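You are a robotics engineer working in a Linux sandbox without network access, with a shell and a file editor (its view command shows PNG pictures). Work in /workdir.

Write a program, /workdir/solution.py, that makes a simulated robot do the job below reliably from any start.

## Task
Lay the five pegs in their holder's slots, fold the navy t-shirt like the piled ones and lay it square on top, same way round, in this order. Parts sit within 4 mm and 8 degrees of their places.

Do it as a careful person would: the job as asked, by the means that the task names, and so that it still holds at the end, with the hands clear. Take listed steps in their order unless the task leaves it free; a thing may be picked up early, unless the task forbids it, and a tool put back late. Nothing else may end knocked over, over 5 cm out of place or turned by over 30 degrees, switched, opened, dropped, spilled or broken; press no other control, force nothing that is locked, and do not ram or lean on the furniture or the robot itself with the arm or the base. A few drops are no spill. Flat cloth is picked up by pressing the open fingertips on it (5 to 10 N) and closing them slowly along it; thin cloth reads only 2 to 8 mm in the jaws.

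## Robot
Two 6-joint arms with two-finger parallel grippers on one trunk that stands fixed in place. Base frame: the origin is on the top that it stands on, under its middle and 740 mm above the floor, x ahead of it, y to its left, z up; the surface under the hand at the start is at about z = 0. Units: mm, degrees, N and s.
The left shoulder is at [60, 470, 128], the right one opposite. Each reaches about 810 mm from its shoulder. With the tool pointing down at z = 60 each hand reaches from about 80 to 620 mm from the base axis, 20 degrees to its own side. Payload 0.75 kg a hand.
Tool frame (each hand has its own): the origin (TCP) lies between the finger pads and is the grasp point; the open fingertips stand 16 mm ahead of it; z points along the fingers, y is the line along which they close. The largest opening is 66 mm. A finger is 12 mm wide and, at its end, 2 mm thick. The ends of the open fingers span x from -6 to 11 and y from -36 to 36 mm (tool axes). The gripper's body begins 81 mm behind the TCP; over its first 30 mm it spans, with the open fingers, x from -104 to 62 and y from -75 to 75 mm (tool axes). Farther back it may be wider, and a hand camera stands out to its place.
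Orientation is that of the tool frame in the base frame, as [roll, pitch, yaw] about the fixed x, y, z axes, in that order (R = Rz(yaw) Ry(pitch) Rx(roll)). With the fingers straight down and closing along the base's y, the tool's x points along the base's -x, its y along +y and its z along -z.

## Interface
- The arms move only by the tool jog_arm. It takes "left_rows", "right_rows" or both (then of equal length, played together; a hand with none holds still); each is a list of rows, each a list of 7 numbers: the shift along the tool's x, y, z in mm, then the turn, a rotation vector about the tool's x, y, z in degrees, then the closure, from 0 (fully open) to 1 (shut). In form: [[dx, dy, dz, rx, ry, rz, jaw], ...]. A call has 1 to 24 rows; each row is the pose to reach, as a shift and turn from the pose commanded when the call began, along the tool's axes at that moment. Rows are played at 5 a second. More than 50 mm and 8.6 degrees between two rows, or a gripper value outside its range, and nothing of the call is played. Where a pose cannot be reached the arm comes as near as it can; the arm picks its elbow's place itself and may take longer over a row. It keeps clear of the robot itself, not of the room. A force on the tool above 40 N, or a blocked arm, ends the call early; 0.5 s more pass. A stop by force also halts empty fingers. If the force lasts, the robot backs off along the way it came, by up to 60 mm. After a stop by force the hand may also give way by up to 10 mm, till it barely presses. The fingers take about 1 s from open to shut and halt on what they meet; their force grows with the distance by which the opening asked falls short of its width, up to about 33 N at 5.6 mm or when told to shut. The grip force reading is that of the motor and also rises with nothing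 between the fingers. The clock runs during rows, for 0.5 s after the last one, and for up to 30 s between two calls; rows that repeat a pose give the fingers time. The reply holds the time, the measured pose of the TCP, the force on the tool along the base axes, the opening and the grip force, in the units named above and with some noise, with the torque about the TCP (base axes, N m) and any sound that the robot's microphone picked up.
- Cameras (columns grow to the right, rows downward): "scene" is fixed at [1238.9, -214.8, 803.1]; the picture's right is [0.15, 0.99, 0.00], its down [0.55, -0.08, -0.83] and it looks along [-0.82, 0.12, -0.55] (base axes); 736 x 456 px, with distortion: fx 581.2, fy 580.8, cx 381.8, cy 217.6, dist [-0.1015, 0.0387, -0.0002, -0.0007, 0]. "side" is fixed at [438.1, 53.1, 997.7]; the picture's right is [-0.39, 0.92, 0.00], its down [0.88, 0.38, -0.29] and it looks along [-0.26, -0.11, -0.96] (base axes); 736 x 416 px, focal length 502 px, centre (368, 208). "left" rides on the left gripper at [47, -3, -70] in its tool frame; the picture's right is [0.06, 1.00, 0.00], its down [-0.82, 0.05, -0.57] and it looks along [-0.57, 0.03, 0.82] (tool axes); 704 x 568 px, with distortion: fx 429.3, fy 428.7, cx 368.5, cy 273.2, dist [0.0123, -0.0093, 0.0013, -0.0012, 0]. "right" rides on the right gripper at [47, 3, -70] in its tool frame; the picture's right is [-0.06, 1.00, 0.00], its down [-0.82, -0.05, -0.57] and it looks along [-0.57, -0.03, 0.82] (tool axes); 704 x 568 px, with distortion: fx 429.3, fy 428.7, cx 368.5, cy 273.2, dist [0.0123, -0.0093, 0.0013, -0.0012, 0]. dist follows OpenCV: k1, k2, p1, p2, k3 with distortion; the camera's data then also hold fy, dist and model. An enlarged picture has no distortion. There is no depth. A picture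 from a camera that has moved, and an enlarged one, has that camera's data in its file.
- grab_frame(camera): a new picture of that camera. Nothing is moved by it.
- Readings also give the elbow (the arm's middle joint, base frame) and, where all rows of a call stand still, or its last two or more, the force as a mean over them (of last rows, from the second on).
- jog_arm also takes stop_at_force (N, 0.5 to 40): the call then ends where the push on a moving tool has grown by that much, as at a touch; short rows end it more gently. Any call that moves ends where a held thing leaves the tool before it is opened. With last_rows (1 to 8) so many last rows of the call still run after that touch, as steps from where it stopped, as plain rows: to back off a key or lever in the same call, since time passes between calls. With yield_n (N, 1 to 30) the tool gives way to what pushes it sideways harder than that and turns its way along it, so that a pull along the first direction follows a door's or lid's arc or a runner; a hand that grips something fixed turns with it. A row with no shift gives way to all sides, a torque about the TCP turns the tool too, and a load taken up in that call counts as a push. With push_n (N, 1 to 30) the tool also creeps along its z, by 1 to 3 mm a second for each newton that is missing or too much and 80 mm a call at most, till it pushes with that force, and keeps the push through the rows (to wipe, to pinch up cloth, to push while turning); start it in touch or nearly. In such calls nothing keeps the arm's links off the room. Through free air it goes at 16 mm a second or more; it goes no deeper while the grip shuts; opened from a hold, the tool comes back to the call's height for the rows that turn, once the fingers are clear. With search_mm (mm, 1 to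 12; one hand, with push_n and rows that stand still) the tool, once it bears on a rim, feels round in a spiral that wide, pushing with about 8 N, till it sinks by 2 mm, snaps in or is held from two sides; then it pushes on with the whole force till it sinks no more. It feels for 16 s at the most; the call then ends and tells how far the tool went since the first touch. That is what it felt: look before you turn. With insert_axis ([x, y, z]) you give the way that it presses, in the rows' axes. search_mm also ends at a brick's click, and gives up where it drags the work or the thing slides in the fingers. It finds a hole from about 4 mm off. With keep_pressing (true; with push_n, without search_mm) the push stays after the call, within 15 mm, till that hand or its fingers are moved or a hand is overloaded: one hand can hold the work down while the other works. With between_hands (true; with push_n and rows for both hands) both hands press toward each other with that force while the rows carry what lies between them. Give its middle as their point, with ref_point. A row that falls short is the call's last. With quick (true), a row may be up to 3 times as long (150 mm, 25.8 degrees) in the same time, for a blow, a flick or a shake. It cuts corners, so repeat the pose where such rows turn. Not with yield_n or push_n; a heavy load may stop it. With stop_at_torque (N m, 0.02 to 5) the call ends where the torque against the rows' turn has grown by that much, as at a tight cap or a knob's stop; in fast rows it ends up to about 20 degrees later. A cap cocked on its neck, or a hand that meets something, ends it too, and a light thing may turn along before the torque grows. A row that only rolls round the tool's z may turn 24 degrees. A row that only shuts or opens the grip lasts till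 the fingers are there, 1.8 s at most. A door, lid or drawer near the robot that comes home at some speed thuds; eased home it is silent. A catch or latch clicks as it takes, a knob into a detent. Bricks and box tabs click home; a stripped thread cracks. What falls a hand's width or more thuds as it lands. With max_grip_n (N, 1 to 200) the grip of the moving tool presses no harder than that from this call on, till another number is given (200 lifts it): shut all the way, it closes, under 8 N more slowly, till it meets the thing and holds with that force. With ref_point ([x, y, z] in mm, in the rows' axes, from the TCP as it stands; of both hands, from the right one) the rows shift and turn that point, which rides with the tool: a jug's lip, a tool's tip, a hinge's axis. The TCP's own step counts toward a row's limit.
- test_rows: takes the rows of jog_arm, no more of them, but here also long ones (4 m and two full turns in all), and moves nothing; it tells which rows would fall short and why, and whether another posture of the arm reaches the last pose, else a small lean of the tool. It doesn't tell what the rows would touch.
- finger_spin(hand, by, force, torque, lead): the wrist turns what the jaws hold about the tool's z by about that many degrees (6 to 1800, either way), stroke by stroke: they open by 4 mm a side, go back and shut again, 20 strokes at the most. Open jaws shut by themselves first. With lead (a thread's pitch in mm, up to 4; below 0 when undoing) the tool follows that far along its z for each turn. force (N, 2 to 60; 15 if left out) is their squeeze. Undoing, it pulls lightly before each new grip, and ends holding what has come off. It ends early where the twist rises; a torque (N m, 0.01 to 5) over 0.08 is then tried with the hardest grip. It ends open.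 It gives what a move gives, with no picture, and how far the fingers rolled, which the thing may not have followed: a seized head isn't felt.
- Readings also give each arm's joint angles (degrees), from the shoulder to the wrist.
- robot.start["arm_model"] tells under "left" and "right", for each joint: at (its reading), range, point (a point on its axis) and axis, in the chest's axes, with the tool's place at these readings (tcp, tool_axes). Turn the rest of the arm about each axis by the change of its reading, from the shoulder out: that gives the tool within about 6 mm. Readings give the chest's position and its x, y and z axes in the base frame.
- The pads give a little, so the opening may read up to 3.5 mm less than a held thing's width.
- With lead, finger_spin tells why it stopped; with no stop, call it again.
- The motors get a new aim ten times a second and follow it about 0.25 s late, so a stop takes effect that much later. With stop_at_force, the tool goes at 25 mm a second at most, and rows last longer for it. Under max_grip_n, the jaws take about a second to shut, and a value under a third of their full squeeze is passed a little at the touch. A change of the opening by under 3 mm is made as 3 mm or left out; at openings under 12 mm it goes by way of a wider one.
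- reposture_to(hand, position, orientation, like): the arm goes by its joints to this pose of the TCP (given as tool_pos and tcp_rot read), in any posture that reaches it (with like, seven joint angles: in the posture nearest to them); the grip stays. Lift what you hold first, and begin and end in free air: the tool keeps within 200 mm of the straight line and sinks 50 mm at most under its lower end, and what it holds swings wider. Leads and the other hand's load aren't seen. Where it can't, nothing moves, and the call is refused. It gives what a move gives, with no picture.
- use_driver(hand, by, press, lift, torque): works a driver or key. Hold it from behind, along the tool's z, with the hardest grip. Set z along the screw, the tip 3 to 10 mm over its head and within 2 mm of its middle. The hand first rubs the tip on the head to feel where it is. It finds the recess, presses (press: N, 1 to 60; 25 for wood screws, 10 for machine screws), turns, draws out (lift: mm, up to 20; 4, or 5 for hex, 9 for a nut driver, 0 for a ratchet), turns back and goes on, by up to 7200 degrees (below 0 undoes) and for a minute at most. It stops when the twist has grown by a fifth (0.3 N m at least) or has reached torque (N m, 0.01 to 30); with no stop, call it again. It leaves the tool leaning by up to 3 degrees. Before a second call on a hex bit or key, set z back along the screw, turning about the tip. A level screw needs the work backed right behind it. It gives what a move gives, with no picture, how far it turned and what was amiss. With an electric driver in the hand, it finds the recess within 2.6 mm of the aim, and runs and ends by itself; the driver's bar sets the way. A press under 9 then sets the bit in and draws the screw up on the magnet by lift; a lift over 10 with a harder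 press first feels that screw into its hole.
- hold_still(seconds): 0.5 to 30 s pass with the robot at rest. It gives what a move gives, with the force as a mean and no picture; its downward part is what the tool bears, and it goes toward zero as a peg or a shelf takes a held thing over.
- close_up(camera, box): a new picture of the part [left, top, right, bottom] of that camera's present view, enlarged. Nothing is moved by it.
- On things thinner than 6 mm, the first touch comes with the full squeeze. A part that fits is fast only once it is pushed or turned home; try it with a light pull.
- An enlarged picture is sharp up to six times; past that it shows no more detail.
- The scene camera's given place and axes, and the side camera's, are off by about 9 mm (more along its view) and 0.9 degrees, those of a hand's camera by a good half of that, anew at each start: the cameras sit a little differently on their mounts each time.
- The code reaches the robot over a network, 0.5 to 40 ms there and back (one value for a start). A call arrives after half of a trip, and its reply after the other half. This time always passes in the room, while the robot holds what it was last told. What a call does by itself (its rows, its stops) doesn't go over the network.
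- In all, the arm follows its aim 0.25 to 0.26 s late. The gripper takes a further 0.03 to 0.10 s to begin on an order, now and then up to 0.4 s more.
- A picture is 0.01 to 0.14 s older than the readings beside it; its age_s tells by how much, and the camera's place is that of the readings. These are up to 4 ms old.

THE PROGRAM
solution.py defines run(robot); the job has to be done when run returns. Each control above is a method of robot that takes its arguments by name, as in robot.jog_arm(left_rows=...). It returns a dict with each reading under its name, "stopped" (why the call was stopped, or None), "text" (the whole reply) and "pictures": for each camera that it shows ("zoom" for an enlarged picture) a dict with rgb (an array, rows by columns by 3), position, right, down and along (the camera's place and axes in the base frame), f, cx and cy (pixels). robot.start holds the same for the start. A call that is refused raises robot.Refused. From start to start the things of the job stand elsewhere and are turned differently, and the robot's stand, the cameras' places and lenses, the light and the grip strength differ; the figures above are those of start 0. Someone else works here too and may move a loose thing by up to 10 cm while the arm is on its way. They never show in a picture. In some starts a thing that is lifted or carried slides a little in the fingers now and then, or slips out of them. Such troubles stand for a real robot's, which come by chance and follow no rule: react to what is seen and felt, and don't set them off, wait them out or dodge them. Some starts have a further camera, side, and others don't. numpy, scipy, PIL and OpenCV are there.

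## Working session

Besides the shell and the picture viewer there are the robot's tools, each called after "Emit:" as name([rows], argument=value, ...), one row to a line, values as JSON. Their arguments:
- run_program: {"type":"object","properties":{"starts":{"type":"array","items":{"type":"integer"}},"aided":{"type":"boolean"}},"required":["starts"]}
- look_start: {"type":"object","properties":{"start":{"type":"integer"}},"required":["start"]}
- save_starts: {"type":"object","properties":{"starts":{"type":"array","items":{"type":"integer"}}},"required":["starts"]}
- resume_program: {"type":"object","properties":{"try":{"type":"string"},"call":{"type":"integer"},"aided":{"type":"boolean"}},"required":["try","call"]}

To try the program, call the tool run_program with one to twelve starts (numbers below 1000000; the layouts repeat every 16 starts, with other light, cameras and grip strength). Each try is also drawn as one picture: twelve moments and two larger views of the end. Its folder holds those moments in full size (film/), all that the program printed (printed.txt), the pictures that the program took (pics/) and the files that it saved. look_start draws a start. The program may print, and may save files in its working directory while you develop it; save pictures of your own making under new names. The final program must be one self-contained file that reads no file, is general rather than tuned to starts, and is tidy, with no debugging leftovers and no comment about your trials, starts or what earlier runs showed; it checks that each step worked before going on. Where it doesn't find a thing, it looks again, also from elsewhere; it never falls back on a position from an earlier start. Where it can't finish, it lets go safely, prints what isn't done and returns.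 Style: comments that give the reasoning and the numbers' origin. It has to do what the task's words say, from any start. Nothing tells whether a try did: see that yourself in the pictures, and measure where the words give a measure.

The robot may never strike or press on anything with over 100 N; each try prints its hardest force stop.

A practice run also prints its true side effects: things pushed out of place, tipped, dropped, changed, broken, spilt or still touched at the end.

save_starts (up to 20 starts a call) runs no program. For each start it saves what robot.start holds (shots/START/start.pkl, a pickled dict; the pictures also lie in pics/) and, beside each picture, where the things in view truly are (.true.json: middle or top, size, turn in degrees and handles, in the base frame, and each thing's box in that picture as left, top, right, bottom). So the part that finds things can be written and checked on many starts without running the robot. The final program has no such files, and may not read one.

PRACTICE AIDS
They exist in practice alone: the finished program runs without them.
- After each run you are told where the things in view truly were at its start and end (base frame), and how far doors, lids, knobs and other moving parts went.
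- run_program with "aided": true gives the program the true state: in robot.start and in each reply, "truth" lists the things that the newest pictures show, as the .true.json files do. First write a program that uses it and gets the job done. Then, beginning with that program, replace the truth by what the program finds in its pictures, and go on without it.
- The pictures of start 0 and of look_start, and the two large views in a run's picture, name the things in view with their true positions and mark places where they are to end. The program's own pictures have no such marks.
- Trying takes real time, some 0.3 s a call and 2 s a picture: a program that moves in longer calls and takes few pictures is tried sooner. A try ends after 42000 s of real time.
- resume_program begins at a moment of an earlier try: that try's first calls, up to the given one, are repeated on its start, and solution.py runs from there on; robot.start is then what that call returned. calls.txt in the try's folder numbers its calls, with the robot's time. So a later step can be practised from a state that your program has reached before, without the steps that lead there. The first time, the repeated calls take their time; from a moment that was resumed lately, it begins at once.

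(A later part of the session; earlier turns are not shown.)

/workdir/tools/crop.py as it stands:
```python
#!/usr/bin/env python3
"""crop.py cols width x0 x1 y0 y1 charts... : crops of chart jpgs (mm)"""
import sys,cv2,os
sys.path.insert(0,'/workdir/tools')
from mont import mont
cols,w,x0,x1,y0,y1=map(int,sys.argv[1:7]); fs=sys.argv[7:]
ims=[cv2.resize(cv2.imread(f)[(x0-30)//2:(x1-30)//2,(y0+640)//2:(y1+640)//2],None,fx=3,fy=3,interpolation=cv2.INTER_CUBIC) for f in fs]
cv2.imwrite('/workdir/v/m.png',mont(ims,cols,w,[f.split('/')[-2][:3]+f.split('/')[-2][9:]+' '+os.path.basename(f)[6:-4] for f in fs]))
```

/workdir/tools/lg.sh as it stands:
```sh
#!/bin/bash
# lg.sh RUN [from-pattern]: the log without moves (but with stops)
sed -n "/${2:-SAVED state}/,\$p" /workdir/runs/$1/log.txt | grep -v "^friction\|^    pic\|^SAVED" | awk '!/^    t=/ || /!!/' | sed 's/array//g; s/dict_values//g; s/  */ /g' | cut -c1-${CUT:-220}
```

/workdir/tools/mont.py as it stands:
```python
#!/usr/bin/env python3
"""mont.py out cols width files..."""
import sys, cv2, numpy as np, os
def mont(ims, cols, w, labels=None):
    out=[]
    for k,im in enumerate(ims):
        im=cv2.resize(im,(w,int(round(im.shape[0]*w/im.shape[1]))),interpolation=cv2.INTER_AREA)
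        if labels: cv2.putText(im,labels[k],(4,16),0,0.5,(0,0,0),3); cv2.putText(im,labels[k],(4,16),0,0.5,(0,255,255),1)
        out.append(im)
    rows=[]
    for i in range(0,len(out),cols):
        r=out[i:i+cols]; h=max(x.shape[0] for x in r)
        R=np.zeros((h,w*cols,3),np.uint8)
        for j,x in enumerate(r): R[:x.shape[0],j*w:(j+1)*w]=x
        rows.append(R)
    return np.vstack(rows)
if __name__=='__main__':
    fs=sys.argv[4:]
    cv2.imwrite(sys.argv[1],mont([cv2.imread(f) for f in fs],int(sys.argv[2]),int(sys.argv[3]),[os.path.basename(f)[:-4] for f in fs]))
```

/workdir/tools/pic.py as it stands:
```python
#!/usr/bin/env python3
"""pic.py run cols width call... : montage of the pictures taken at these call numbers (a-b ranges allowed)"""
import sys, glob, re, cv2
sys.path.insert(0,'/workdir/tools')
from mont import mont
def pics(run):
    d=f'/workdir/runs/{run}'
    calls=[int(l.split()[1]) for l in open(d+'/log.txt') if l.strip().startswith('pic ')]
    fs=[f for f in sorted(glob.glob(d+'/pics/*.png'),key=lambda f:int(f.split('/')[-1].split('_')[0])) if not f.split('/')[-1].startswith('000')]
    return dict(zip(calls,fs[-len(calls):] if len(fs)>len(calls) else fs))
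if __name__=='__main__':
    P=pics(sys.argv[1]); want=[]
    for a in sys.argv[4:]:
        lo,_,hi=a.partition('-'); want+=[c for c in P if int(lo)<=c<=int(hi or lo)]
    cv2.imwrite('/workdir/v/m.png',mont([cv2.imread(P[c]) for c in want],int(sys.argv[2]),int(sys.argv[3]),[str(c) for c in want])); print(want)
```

```bash
cd /workdir && CUT=200 tools/lg.sh 057_start15 | grep -v "^ pile"
```

```text
table 574.0 -524.0
 slide holder [ 255.2 -198.8] 99.1 158 TRUE (255,-194,98)
 stroke 2 [ 281.8 -364.7] 99
 slide holder [ 286.6 -369.8] 99.3 -13 TRUE (286,-368,99)
==== DONE room t 296.9 w 337
 corner right [298. 115.2] [301. 119.2] TRUE [[358, 283, 6], [327, 239, 2], [295, 300, 1], [288, 120, 7]] [257, 231, 2] 0.21 top 80.0
 pinch [('right', 1.8, ([300.2, 154.5, 16. ]), ([0.2, 6.5]), 24)]
 corner left [330. -10.] [274.2 -11.5] TRUE [[304, -288, 2], [326, -24, 2], [259, -19, 12], [325, -353, 323]] [301, -271, 72] 0.24 top 337.0
 pinch [('left', 5.4, ([284.7, -30.8, 5.5]), ([ 2.7, -4.8]), 24)]
 chord 451.186037774403
 span 470.86090020261105 ([35.213217378339124, 21.92588241904982])
HANG 324 [ 33.7 194.3] TRUE [[251, -123, 57], [259, 195, 70], [250, 238, 416], [247, -256, 413]] [226, -2, 307] 0.16 top 438.0
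 corner left [210. 165.] [210.3 193.7] TRUE [[205, -137, 2], [207, 200, 4], [490, 250, 13], [477, -255, 40]] [429, -1, 6] 0.66 top 57.0
 pinch [('left', 3.2, ([240.6, 186. , 4.3]), ([ 4.6, -2. ]), 24)]
 span 461.5563971444146 ([35.213217378339124, 31.23038547724631])
HANG 247 [67.6 85.1] TRUE [[228, 54, 153], [248, 245, 403], [251, 130, 84], [246, -253, 412]] [286, -122, 188] 0.18 top 432.0
HANG 255 [57.6 0.9] TRUE [[226, 54, 153], [248, 245, 403], [255, 130, 84], [247, -253, 412]] [292, -121, 189] 0.19 top 431.0
HANG 261 [53.3 86.3] TRUE [[226, 54, 153], [248, 245, 403], [260, 130, 84], [246, -253, 412]] [292, -122, 189] 0.19 top 431.0
 loose end 480.5925925925926 108.37037037037037 TRUE [[317, 66, 2], [169, 261, 33], [486, 130, 4], [168, -264, 38]] [395, -135, 3] 0.61 top 61.0
 corner left [460. 120.] [482.7 133.8] TRUE [[317, 66, 2], [163, 267, 2], [486, 130, 4], [168, -265, 37]] [395, -135, 3] 0.61 top 54.0
 pinch [('left', 4.0, ([462.1, 124.9, 5.2]), ([ 4.1, -1.1]), 24)]
 span 470.40663823862263 ([35.213217378339124, 22.380144383038242])
HANG 308 [ 31.2 -97.2] TRUE [[240, -120, 52], [238, 202, 67], [256, 247, 407], [247, -257, 412]] [284, -6, 306] 0.17 top 433.0
 corner right [ 210. -165.] [ 200.5 -111.8] TRUE [[200, -117, 7], [194, 197, 4], [486, 247, 36], [459, -258, 14]] [526, -9, 2] 0.66 top 62.0
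 pinch [('right', 5.4, ([ 233.5, -102.7, 5.3]), ([7.5, 5.3]), 24)]
 span 471.38956052962914 ([34.2302950873326, 22.380144383038242])
HANG 207 [ 63.7 -124. ] TRUE [[247, -250, 414], [237, -47, 191], [257, 249, 407], [260, -128, 78]] [261, 137, 181] 0.15 top 440.0
HANG 235 [ 59.8 -115.8] TRUE [[246, -250, 414], [227, -48, 191], [256, 248, 407], [262, -129, 77]] [268, 136, 181] 0.15 top 440.0
HANG 241 [ 51.4 -95.3] TRUE [[246, -250, 414], [229, -48, 191], [256, 248, 407], [268, -129, 77]] [269, 137, 181] 0.15 top 440.0
 loose end 480.53333333333336 -122.66666666666667 TRUE [[164, -266, 41], [321, -44, 2], [177, 262, 37], [486, -126, 8]] [385, 140, 2] 0.64 top 68.0
 corner right [ 460. -120.] [ 481.6 -134.7] TRUE [[135, -266, 2], [321, -43, 2], [176, 262, 36], [485, -127, 8]] [385, 140, 2] 0.68 top 62.0
 pinch [('right', 3.6, ([ 458.1, -124.5, 6.1]), ([2.1, 3.5]), 24)]
 span 479.93210725610476 ([25.687748360856986, 22.380144383038242])
HANG 324 [ 69.5 -69.8] TRUE [[227, -163, 65], [241, 170, 71], [257, 251, 406], [258, -251, 413]] [287, 1, 301] 0.17 top 434.0
LAID TRUE [[100, -172, 2], [101, 164, 2], [377, 254, 1], [379, -257, 5]] [405, 6, 2] 0.68 top 40.0
 pinch [('left', 2.2, ([425.8, 90.5, 7.1]), ([ 4.8, -0.5]), 30), ('right', 2.5, ([426.2, -87.5, 7.9]), ([5.2, 3.5]), 30)]
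 hem 96.0 ([([430., 85.]), ([430., -85.])]) ([([425.8, 90.5]), ([426.2, -87.5])])
CHECK [608.3 0.8] 1.7 [ 4.9 15.2 24.7 36.4] TRUE [[159, -191, 4], [133, 156, 9], [486, 247, 1], [478, -244, 3]] [567, 3, 1] 0.87 top 31.0
PRINT Shirt: the shirt does not lie flat
==== DONE bad t 475.9 w 2989
 slide holder [ 286.7 -370. ] 99.3 -13 TRUE (286,-368,99)
==== DONE room t 482.7 w 2994
 corner right [ 472. -246.8] [ 471. -246.7] TRUE [[159, -191, 4], [133, 156, 9], [486, 247, 1], [478, -244, 3]] [567, 3, 1] 0.87 top 31.0
 pinch [('right', 4.0, ([ 469.5, -220.6, 4.9]), ([7.5, 1.4]), 24)]
 corner left [330. -10.] [361.2 -57.2] TRUE [[348, -280, 3], [272, -130, 2], [387, -63, 1], [321, -352, 313]] [356, -307, 83] 0.22 top 345.0
 pinch [('left', 5.0, ([366.7, -78.4, 7.4]), ([ 4.7, -4.4]), 24)]
 chord 413.8499634679462
 span 480.025606389146 ([26.109805795820648, 21.864587815033385])
HANG 77 [ 127.6 -111.2] TRUE [[235, -153, 107], [230, 179, 115], [254, 245, 408], [256, -260, 408]] [269, 6, 303] 0.15 top 435.0
 loose end 424.62068965517244 -83.65517241379311 TRUE [[426, -164, 4], [423, 178, 5], [176, 258, 39], [179, -272, 40]] [250, 4, 6] 0.57 top 73.0
 corner right [ 460. -120.] [ 393.6 -158.7] TRUE [[395, -163, 5], [448, 181, 5], [175, 259, 37], [162, -188, 13]] [256, 37, 6] 0.63 top 64.0
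 corner right [ 393.6 -158.7] [ 393.6 -158.7] TRUE [[395, -163, 5], [448, 181, 5], [175, 260, 37], [162, -188, 13]] [256, 37, 6] 0.63 top 64.0
 pinch [('right', 5.0, ([ 379. , -134.4, 7.1]), ([7. , 3.6]), 24)]
 span 477.7059426513663 ([28.42946953360035, 21.864587815033385])
HANG 0 [177.7 -8. ] TRUE [[250, -268, 428], [268, -9, 202], [257, 245, 407], [222, -106, 89]] [168, 96, 263] 0.19 top 434.0
 loose end 414.6 -84.0 TRUE [[171, -281, 57], [341, -11, 38], [176, 259, 38], [420, -79, 5]] [246, 108, 2] 0.36 top 65.0
PRINT Shirt: the shirt hangs rolled up
==== DONE bad t 564.6 w 3905
 slide holder [ 286.4 -370.1] 99.3 -13 TRUE (286,-368,99)
==== DONE room t 571.5 w 3910
 corner left [418.7 -85. ] [420.6 -90.3] TRUE [[173, -260, 11], [342, -11, 38], [148, 262, 24], [420, -79, 5]] [247, 108, 2] 0.43 top 41.0
 pinch [('left', 4.3, ([398.3, -94.9, 8.2]), ([ 4.3, -2.9]), 24)]
 corner right [330. 10.] [282.7 1.5] TRUE [[323, 279, 2], [274, -1, 8], [256, 103, 1], [334, 335, 320]] [320, 332, 65] 0.24 top 348.0
 pinch [('right', 3.6, ([292.3, 28.8, 6. ]), ([2.3, 4.8]), 24)]
 chord 448.4295295623906
 span 476.2589022236503 ([22.74789735438143, 28.99320042196829])
HANG 76 [121.2 20.8] TRUE [[267, -47, 190], [240, -257, 406], [224, -116, 86], [258, 238, 412]] [241, 148, 180] 0.16 top 440.0
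 loose end 456.6363636363636 -108.45454545454545 TRUE [[366, -41, 14], [161, -269, 35], [460, -116, 3], [180, 251, 43]] [367, 149, 2] 0.6 top 70.0
 corner right [ 460. -120.] [ 454.3 -125.5] TRUE [[366, -37, 13], [138, -257, 10], [457, -117, 3], [177, 251, 41]] [369, 151, 2] 0.62 top 69.0
 pinch [('right', 3.2, ([ 437.1, -112.6, 6.7]), ([5.1, 3.4]), 24)]
 span 483.70209448163644 ([22.74789735438143, 21.550008163982106])
HANG 303 [ 69.7 158. ] TRUE [[240, 178, 61], [234, -164, 70], [250, -258, 416], [256, 239, 413]] [258, 15, 324] 0.13 top 440.0
 corner left [210. 165.] [195.5 174.9] TRUE [[195, 185, 2], [186, -159, 7], [479, -258, 43], [471, 261, 24]] [504, 7, 2] 0.69 top 63.0
 pinch [('left', 4.7, ([226.4, 164.7, 4.3]), ([ 4.4, -1.3]), 24)]
 span 473.8112076211875 ([32.63878421483037, 21.550008163982106])
HANG 171 [ 93.6 105.9] TRUE [[243, 253, 408], [219, 41, 161], [249, -253, 415], [246, 132, 77]] [242, -134, 179] 0.17 top 436.0
HANG 218 [ 69.7 127.5] TRUE [[242, 253, 408], [219, 42, 161], [250, -253, 415], [261, 132, 76]] [248, -134, 179] 0.18 top 436.0
HANG 229 [ 63.6 129.1] TRUE [[242, 253, 408], [221, 42, 160], [250, -253, 414], [265, 133, 76]] [251, -133, 178] 0.18 top 435.0
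 loose end 476.4166666666667 116.08333333333333 TRUE [[162, 268, 40], [310, 39, 1], [171, -269, 43], [483, 125, 8]] [378, -137, 2] 0.6 top 64.0
 corner left [460. 120.] [478.5 130.3] TRUE [[164, 280, 9], [310, 39, 1], [170, -269, 42], [483, 125, 8]] [378, -137, 2] 0.62 top 63.0
 pinch [('left', 4.7, ([457.9, 124.3, 5.1]), ([ 3.9, -1.7]), 24)]
 span 484.97721756049407 ([21.47277427552384, 21.550008163982106])
HANG 329 [ 59.4 -89.3] TRUE [[239, 183, 61], [235, -159, 62], [250, -259, 416], [261, 253, 411]] [269, -5, 299] 0.15 top 438.0
LAID TRUE [[80, 184, 2], [79, -151, 5], [372, -260, 3], [382, 263, 1]] [402, -10, 2] 0.72 top 36.0
 pinch [('left', 5.0, ([421.7, 88.8, 7. ]), ([ 4.7, -2.2]), 30), ('right', 4.0, ([434. , -87.2, 5.7]), ([5. , 3.8]), 30)]
 hem 84.0 ([([426., 85.]), ([438., -85.])]) ([([421.7, 88.8]), ([434. , -87.2])])
CHECK [601. -5.3] -3.6 [ 2.6 7.1 22.9 41.5] TRUE [[137, 204, 2], [116, -141, 11], [473, -250, 1], [504, 260, 6]] [538, -11, 2] 0.91 top 29.0
PRINT Shirt: the shirt does not lie flat
==== DONE bad t 729.0 w 6180
 slide holder [ 286.9 -370.1] 99.3 -13 TRUE (286,-368,99)
==== DONE room t 735.8 w 6185
 corner right [ 464.8 -250.8] [ 466.7 -254.7] TRUE [[137, 204, 2], [116, -141, 11], [473, -250, 1], [504, 260, 6]] [538, -11, 2] 0.91 top 29.0
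 pinch [('right', 4.0, ([ 463.1, -224.6, 5.7]), ([7.1, 3.4]), 24)]
 corner left [330. -10.] [300.7 -15.3] TRUE [[305, -6, 5], [327, -291, 1], [322, -348, 319], [393, -41, 5]] [356, -300, 85] 0.24 top 349.0
 pinch [('left', 4.0, ([291.7, -38.5, 5.2]), ([ 5.7, -4.5]), 24)]
 chord 443.58693906987315
 span 472.78139120505165 ([30.302856911051123, 24.915751883897215])
HANG 203 [ 65.4 105.8] TRUE [[264, 255, 410], [241, 44, 179], [252, -251, 411], [257, 114, 63]] [247, -149, 179] 0.18 top 437.0
HANG 221 [ 45.4 116.2] TRUE [[264, 255, 410], [242, 44, 179], [252, -252, 411], [268, 114, 62]] [253, -149, 179] 0.18 top 437.0
HANG 221 [ 35.6 116.5] TRUE [[264, 255, 410], [245, 44, 179], [252, -252, 411], [273, 114, 63]] [255, -149, 179] 0.18 top 437.0
 loose end 478.4848484848485 69.51515151515152 TRUE [[183, 271, 41], [341, 44, 2], [174, -266, 40], [482, 112, 1]] [386, -155, 2] 0.64 top 66.0
 corner left [460. 120.] [478.9 115.5] TRUE [[160, 280, 2], [340, 44, 2], [173, -266, 39], [483, 112, 1]] [386, -155, 2] 0.66 top 65.0
 pinch [('left', 4.3, ([460.9, 104.6, 4.7]), ([ 4.9, -1.4]), 24)]
 span 476.61839419658656 ([30.302856911051123, 21.07874889236232])
HANG 329 [ 83.8 103.3] TRUE [[236, 190, 79], [236, -154, 73], [251, -253, 412], [255, 257, 405]] [279, 0, 300] 0.14 top 438.0
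 corner right [ 210. -165.] [ 199.4 -154.6] TRUE [[198, 190, 4], [196, -158, 10], [476, -255, 5], [484, 259, 31]] [525, -3, 2] 0.69 top 59.0
 pinch [('right', 4.0, ([ 229.7, -145.1, 6.4]), ([5.7, 4.9]), 24)]
 span 475.10832228972333 ([31.81292881791438, 21.07874889236232])
HANG 197 [ 85.2 -90. ] TRUE [[221, -22, 171], [238, -238, 400], [249, -118, 79], [255, 257, 405]] [257, 143, 182] 0.16 top 434.0
HANG 214 [ 73.5 -85.4] TRUE [[219, -21, 170], [237, -238, 399], [257, -117, 79], [254, 257, 406]] [262, 143, 183] 0.16 top 434.0
HANG 219 [ 67.8 -86.2] TRUE [[221, -21, 170], [237, -238, 399], [260, -117, 79], [253, 257, 405]] [262, 144, 183] 0.16 top 434.0
 loose end 474.3333333333333 -120.0 TRUE [[319, -31, 2], [159, -252, 28], [478, -120, 6], [174, 271, 33]] [389, 146, 2] 0.65 top 63.0
 corner right [ 460. -120.] [ 474.9 -127.9] TRUE [[319, -30, 2], [148, -239, 2], [477, -120, 6], [174, 271, 32]] [389, 146, 2] 0.67 top 60.0
 pinch [('right', 5.4, ([ 456.5, -121.1, 6.5]), ([6.5, 2.9]), 24)]
 span 485.0 ([19.58251903994462, 21.07874889236232])
HANG 334 [ 63.5 -137.1] TRUE [[238, 184, 77], [245, -159, 67], [257, -246, 409], [255, 261, 405]] [282, 4, 305] 0.16 top 434.0
LAID TRUE [[100, 189, 5], [93, -156, 2], [372, -249, 1], [372, 261, 1]] [427, 2, 2] 0.7 top 33.0
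 pinch [('left', 2.2, ([438.6, 91.2, 5.3]), ([5.6, 0.2]), 30), ('right', 3.2, ([437.1, -87.9, 7.7]), ([8.1, 3.1]), 30)]
 hem 100.0 ([([442., 85.]), ([438., -85.])]) ([([438.6, 91.2]), ([437.1, -87.9])])
CHECK [598. 7.2] 0.3 [ 2.9 7.1 11.8 24.5] TRUE [[123, 185, 8], [123, -161, 2], [480, -241, 1], [482, 260, 1]] [565, 2, 2] 0.91 top 22.0
FACE left [574.4 183.7 230.3] 0.15376902
FACE right [ 570.6 -174.8 248.5] 0.14448166
 corner left [468.1 260.9] [472. 260.9] TRUE [[123, 185, 8], [123, -161, 2], [480, -241, 1], [482, 260, 1]] [565, 2, 2] 0.91 top 22.0
 pinch [('left', 4.3, ([469.3, 233.8, 5.3]), ([ 5.3, -2.2]), 24)]
PRINT Shirt: the shirt lies face up
==== DONE bad t 923.4 w 8485
 slide holder [ 286.8 -369.8] 99.3 170 TRUE (286,-368,99)
 stroke 0 [ 259.7 -204. ] 99
 slide holder [ 258.6 -201.9] 100.1 1 TRUE (258,-197,99)
PRINT Not done: folding the shirt and laying it on the pile
```

```bash
cd /workdir && for r in 057_start14 057_start15; do grep -B4 "^LAID\|^CHECK" runs/$r/log.txt | grep "pic.*scene" | awk '{printf $2" "}'; echo; done; ls runs/057_start14/chart* | tr '\n' ' ' | sed 's/runs.057_start14.chart_//g'; echo;  ls runs/057_start15/chart* | tr '\n' ' ' | sed 's/runs.057_start15.chart_//g'
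```

```text
259 269 351 361 403 413 432 
284 294 430 440 527 537 
173_01.jpg 184_02.jpg 186_03.jpg 189_04.jpg 204_05.jpg 212_06.jpg 214_07.jpg 218_08.jpg 226_09.jpg 231_10.jpg 239_11.jpg 241_12.jpg 245_13.jpg 253_14.jpg 259_15.jpg 269_16.jpg 277_17.jpg 283_18.jpg 293_19.jpg 296_20.jpg 304_21.jpg 306_22.jpg 310_23.jpg 318_24.jpg 323_25.jpg 331_26.jpg 333_27.jpg 337_28.jpg 345_29.jpg 351_30.jpg 361_31.jpg 385_32.jpg 403_33.jpg 413_34.jpg 416_35.jpg 422_36.jpg 428_37.jpg 432_38.jpg 448_39.jpg 452_40.jpg 458_41.jpg 464_42.jpg 470_43.jpg 
181_01.jpg 192_02.jpg 194_03.jpg 198_04.jpg 208_05.jpg 216_06.jpg 221_07.jpg 229_08.jpg 231_09.jpg 233_10.jpg 235_11.jpg 239_12.jpg 247_13.jpg 252_14.jpg 260_15.jpg 262_16.jpg 264_17.jpg 266_18.jpg 270_19.jpg 278_20.jpg 284_21.jpg 294_22.jpg 302_23.jpg 308_24.jpg 318_25.jpg 326_26.jpg 328_27.jpg 332_28.jpg 335_29.jpg 343_30.jpg 345_31.jpg 354_32.jpg 361_33.jpg 371_34.jpg 379_35.jpg 381_36.jpg 385_37.jpg 393_38.jpg 398_39.jpg 406_40.jpg 408_41.jpg 410_42.jpg 412_43.jpg 416_44.jpg 424_45.jpg 430_46.jpg 440_47.jpg 448_48.jpg 454_49.jpg 464_50.jpg 472_51.jpg 474_52.jpg 476_53.jpg 478_54.jpg 482_55.jpg 490_56.jpg 495_57.jpg 503_58.jpg 505_59.jpg 507_60.jpg 509_61.jpg 513_62.jpg 521_63.jpg 527_64.jpg 537_65.jpg 547_66.jpg 558_67.jpg 566_68.jpg 
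```

```bash
cd /workdir && A=runs/057_start14; B=runs/057_start15; python3 tools/crop.py 5 380 40 680 -300 300 $A/chart_259_15.jpg $A/chart_351_30.jpg $B/chart_284_21.jpg $B/chart_430_46.jpg $B/chart_527_64.jpg $A/chart_269_16.jpg $A/chart_361_31.jpg $B/chart_294_22.jpg $B/chart_440_47.jpg $B/chart_537_65.jpg; cp v/m.png v/a.png; python3 - <<'E'
import sys,cv2
sys.path.insert(0,'tools')
from mont import mont
from pic import pics
ims=[]
for r,cs in (('057_start14',(253,345)),('057_start15',(278,424,521))):
    P=pics(r)
    for c in cs:
        im=cv2.imread(P[c]); ims.append((255*(im[:330,120:620]/255.)**.55).astype('u1'))
cv2.imwrite('v/m.png',cv2.vconcat([mont(ims,5,380),cv2.imread('v/a.png')]))
E
```

```text
(no output)
```

View /workdir/v/m.png

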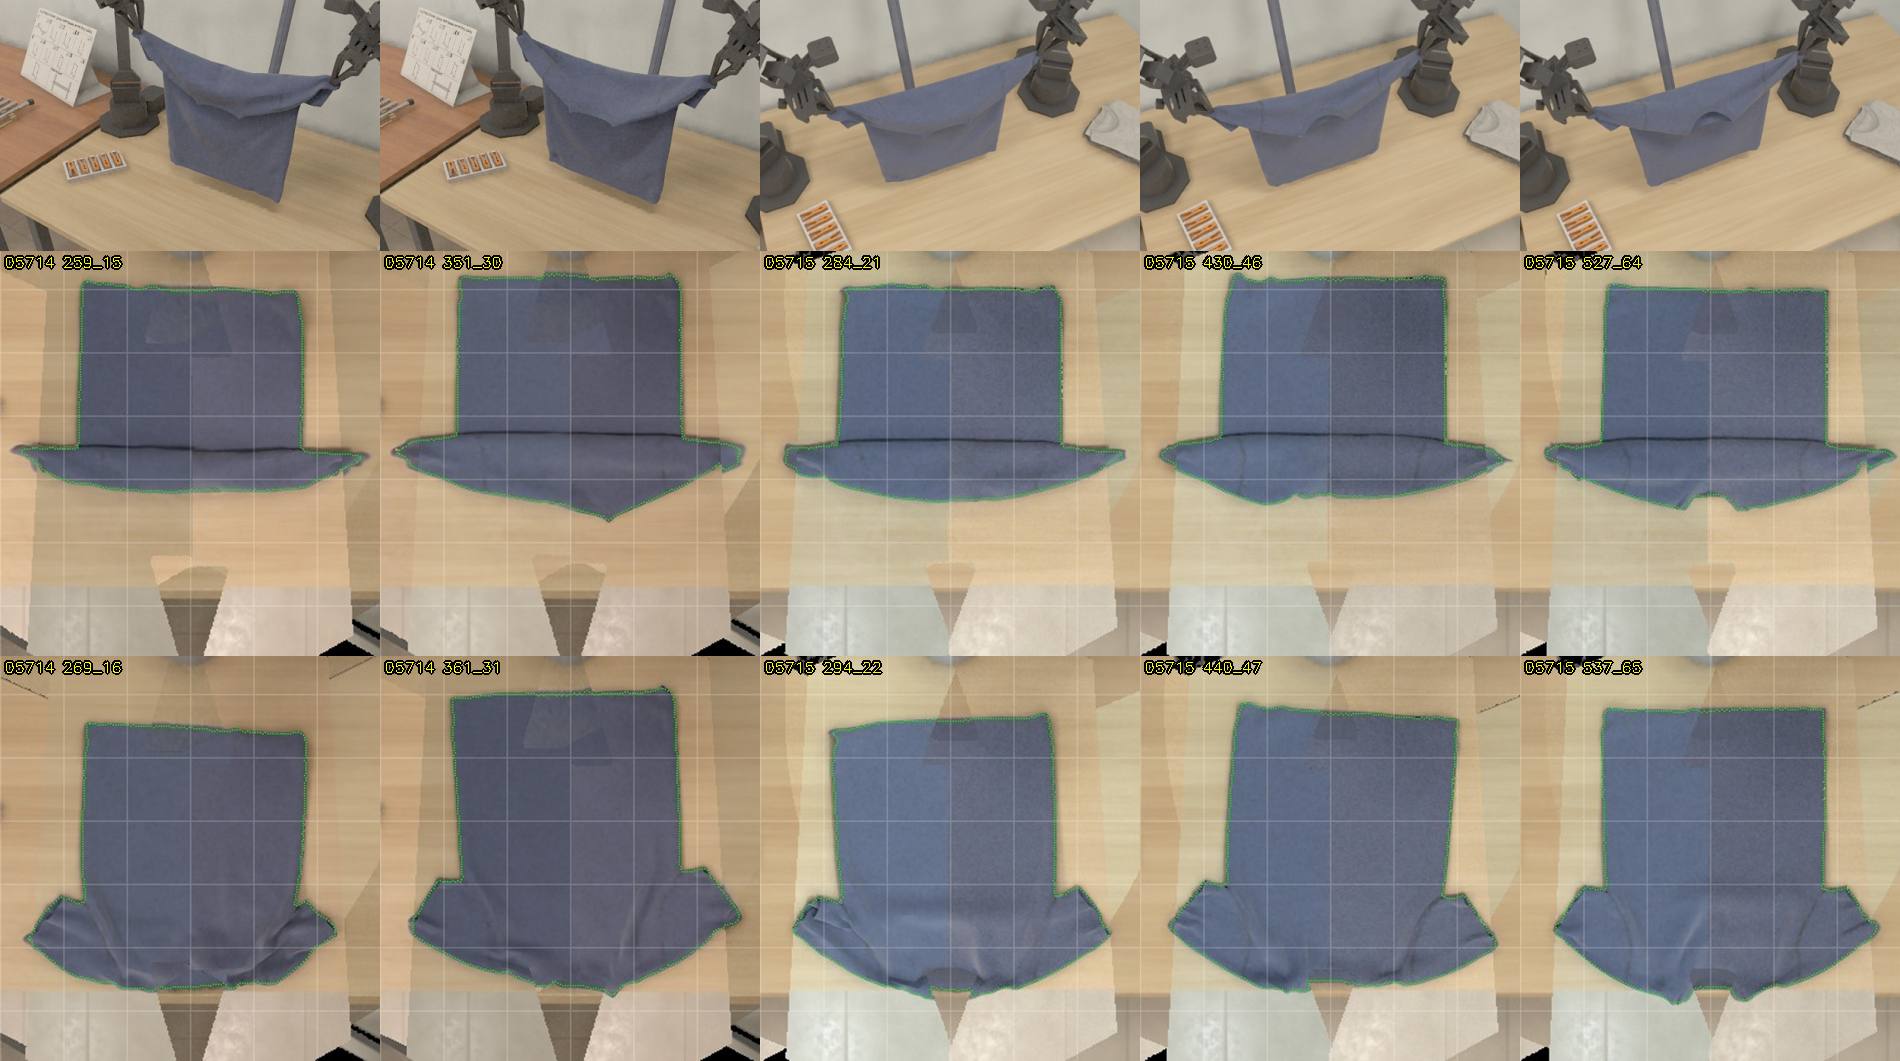

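```bash
cd /workdir && ls && wc -l src/*.py
```

```text
__pycache__
exp
pics
runs
shots
solution.py
src
src_bak_053
src_bak_055
start0
tools
v
    89 src/10_geometry.py
   297 src/20_arm.py
   373 src/30_sight.py
   241 src/40_calibration.py
   364 src/50_pegs.py
   149 src/60_cloth_sight.py
   217 src/70_slide.py
   496 src/80_shirt.py
    22 src/90_run.py
   109 src/dev.py
  2357 total
```

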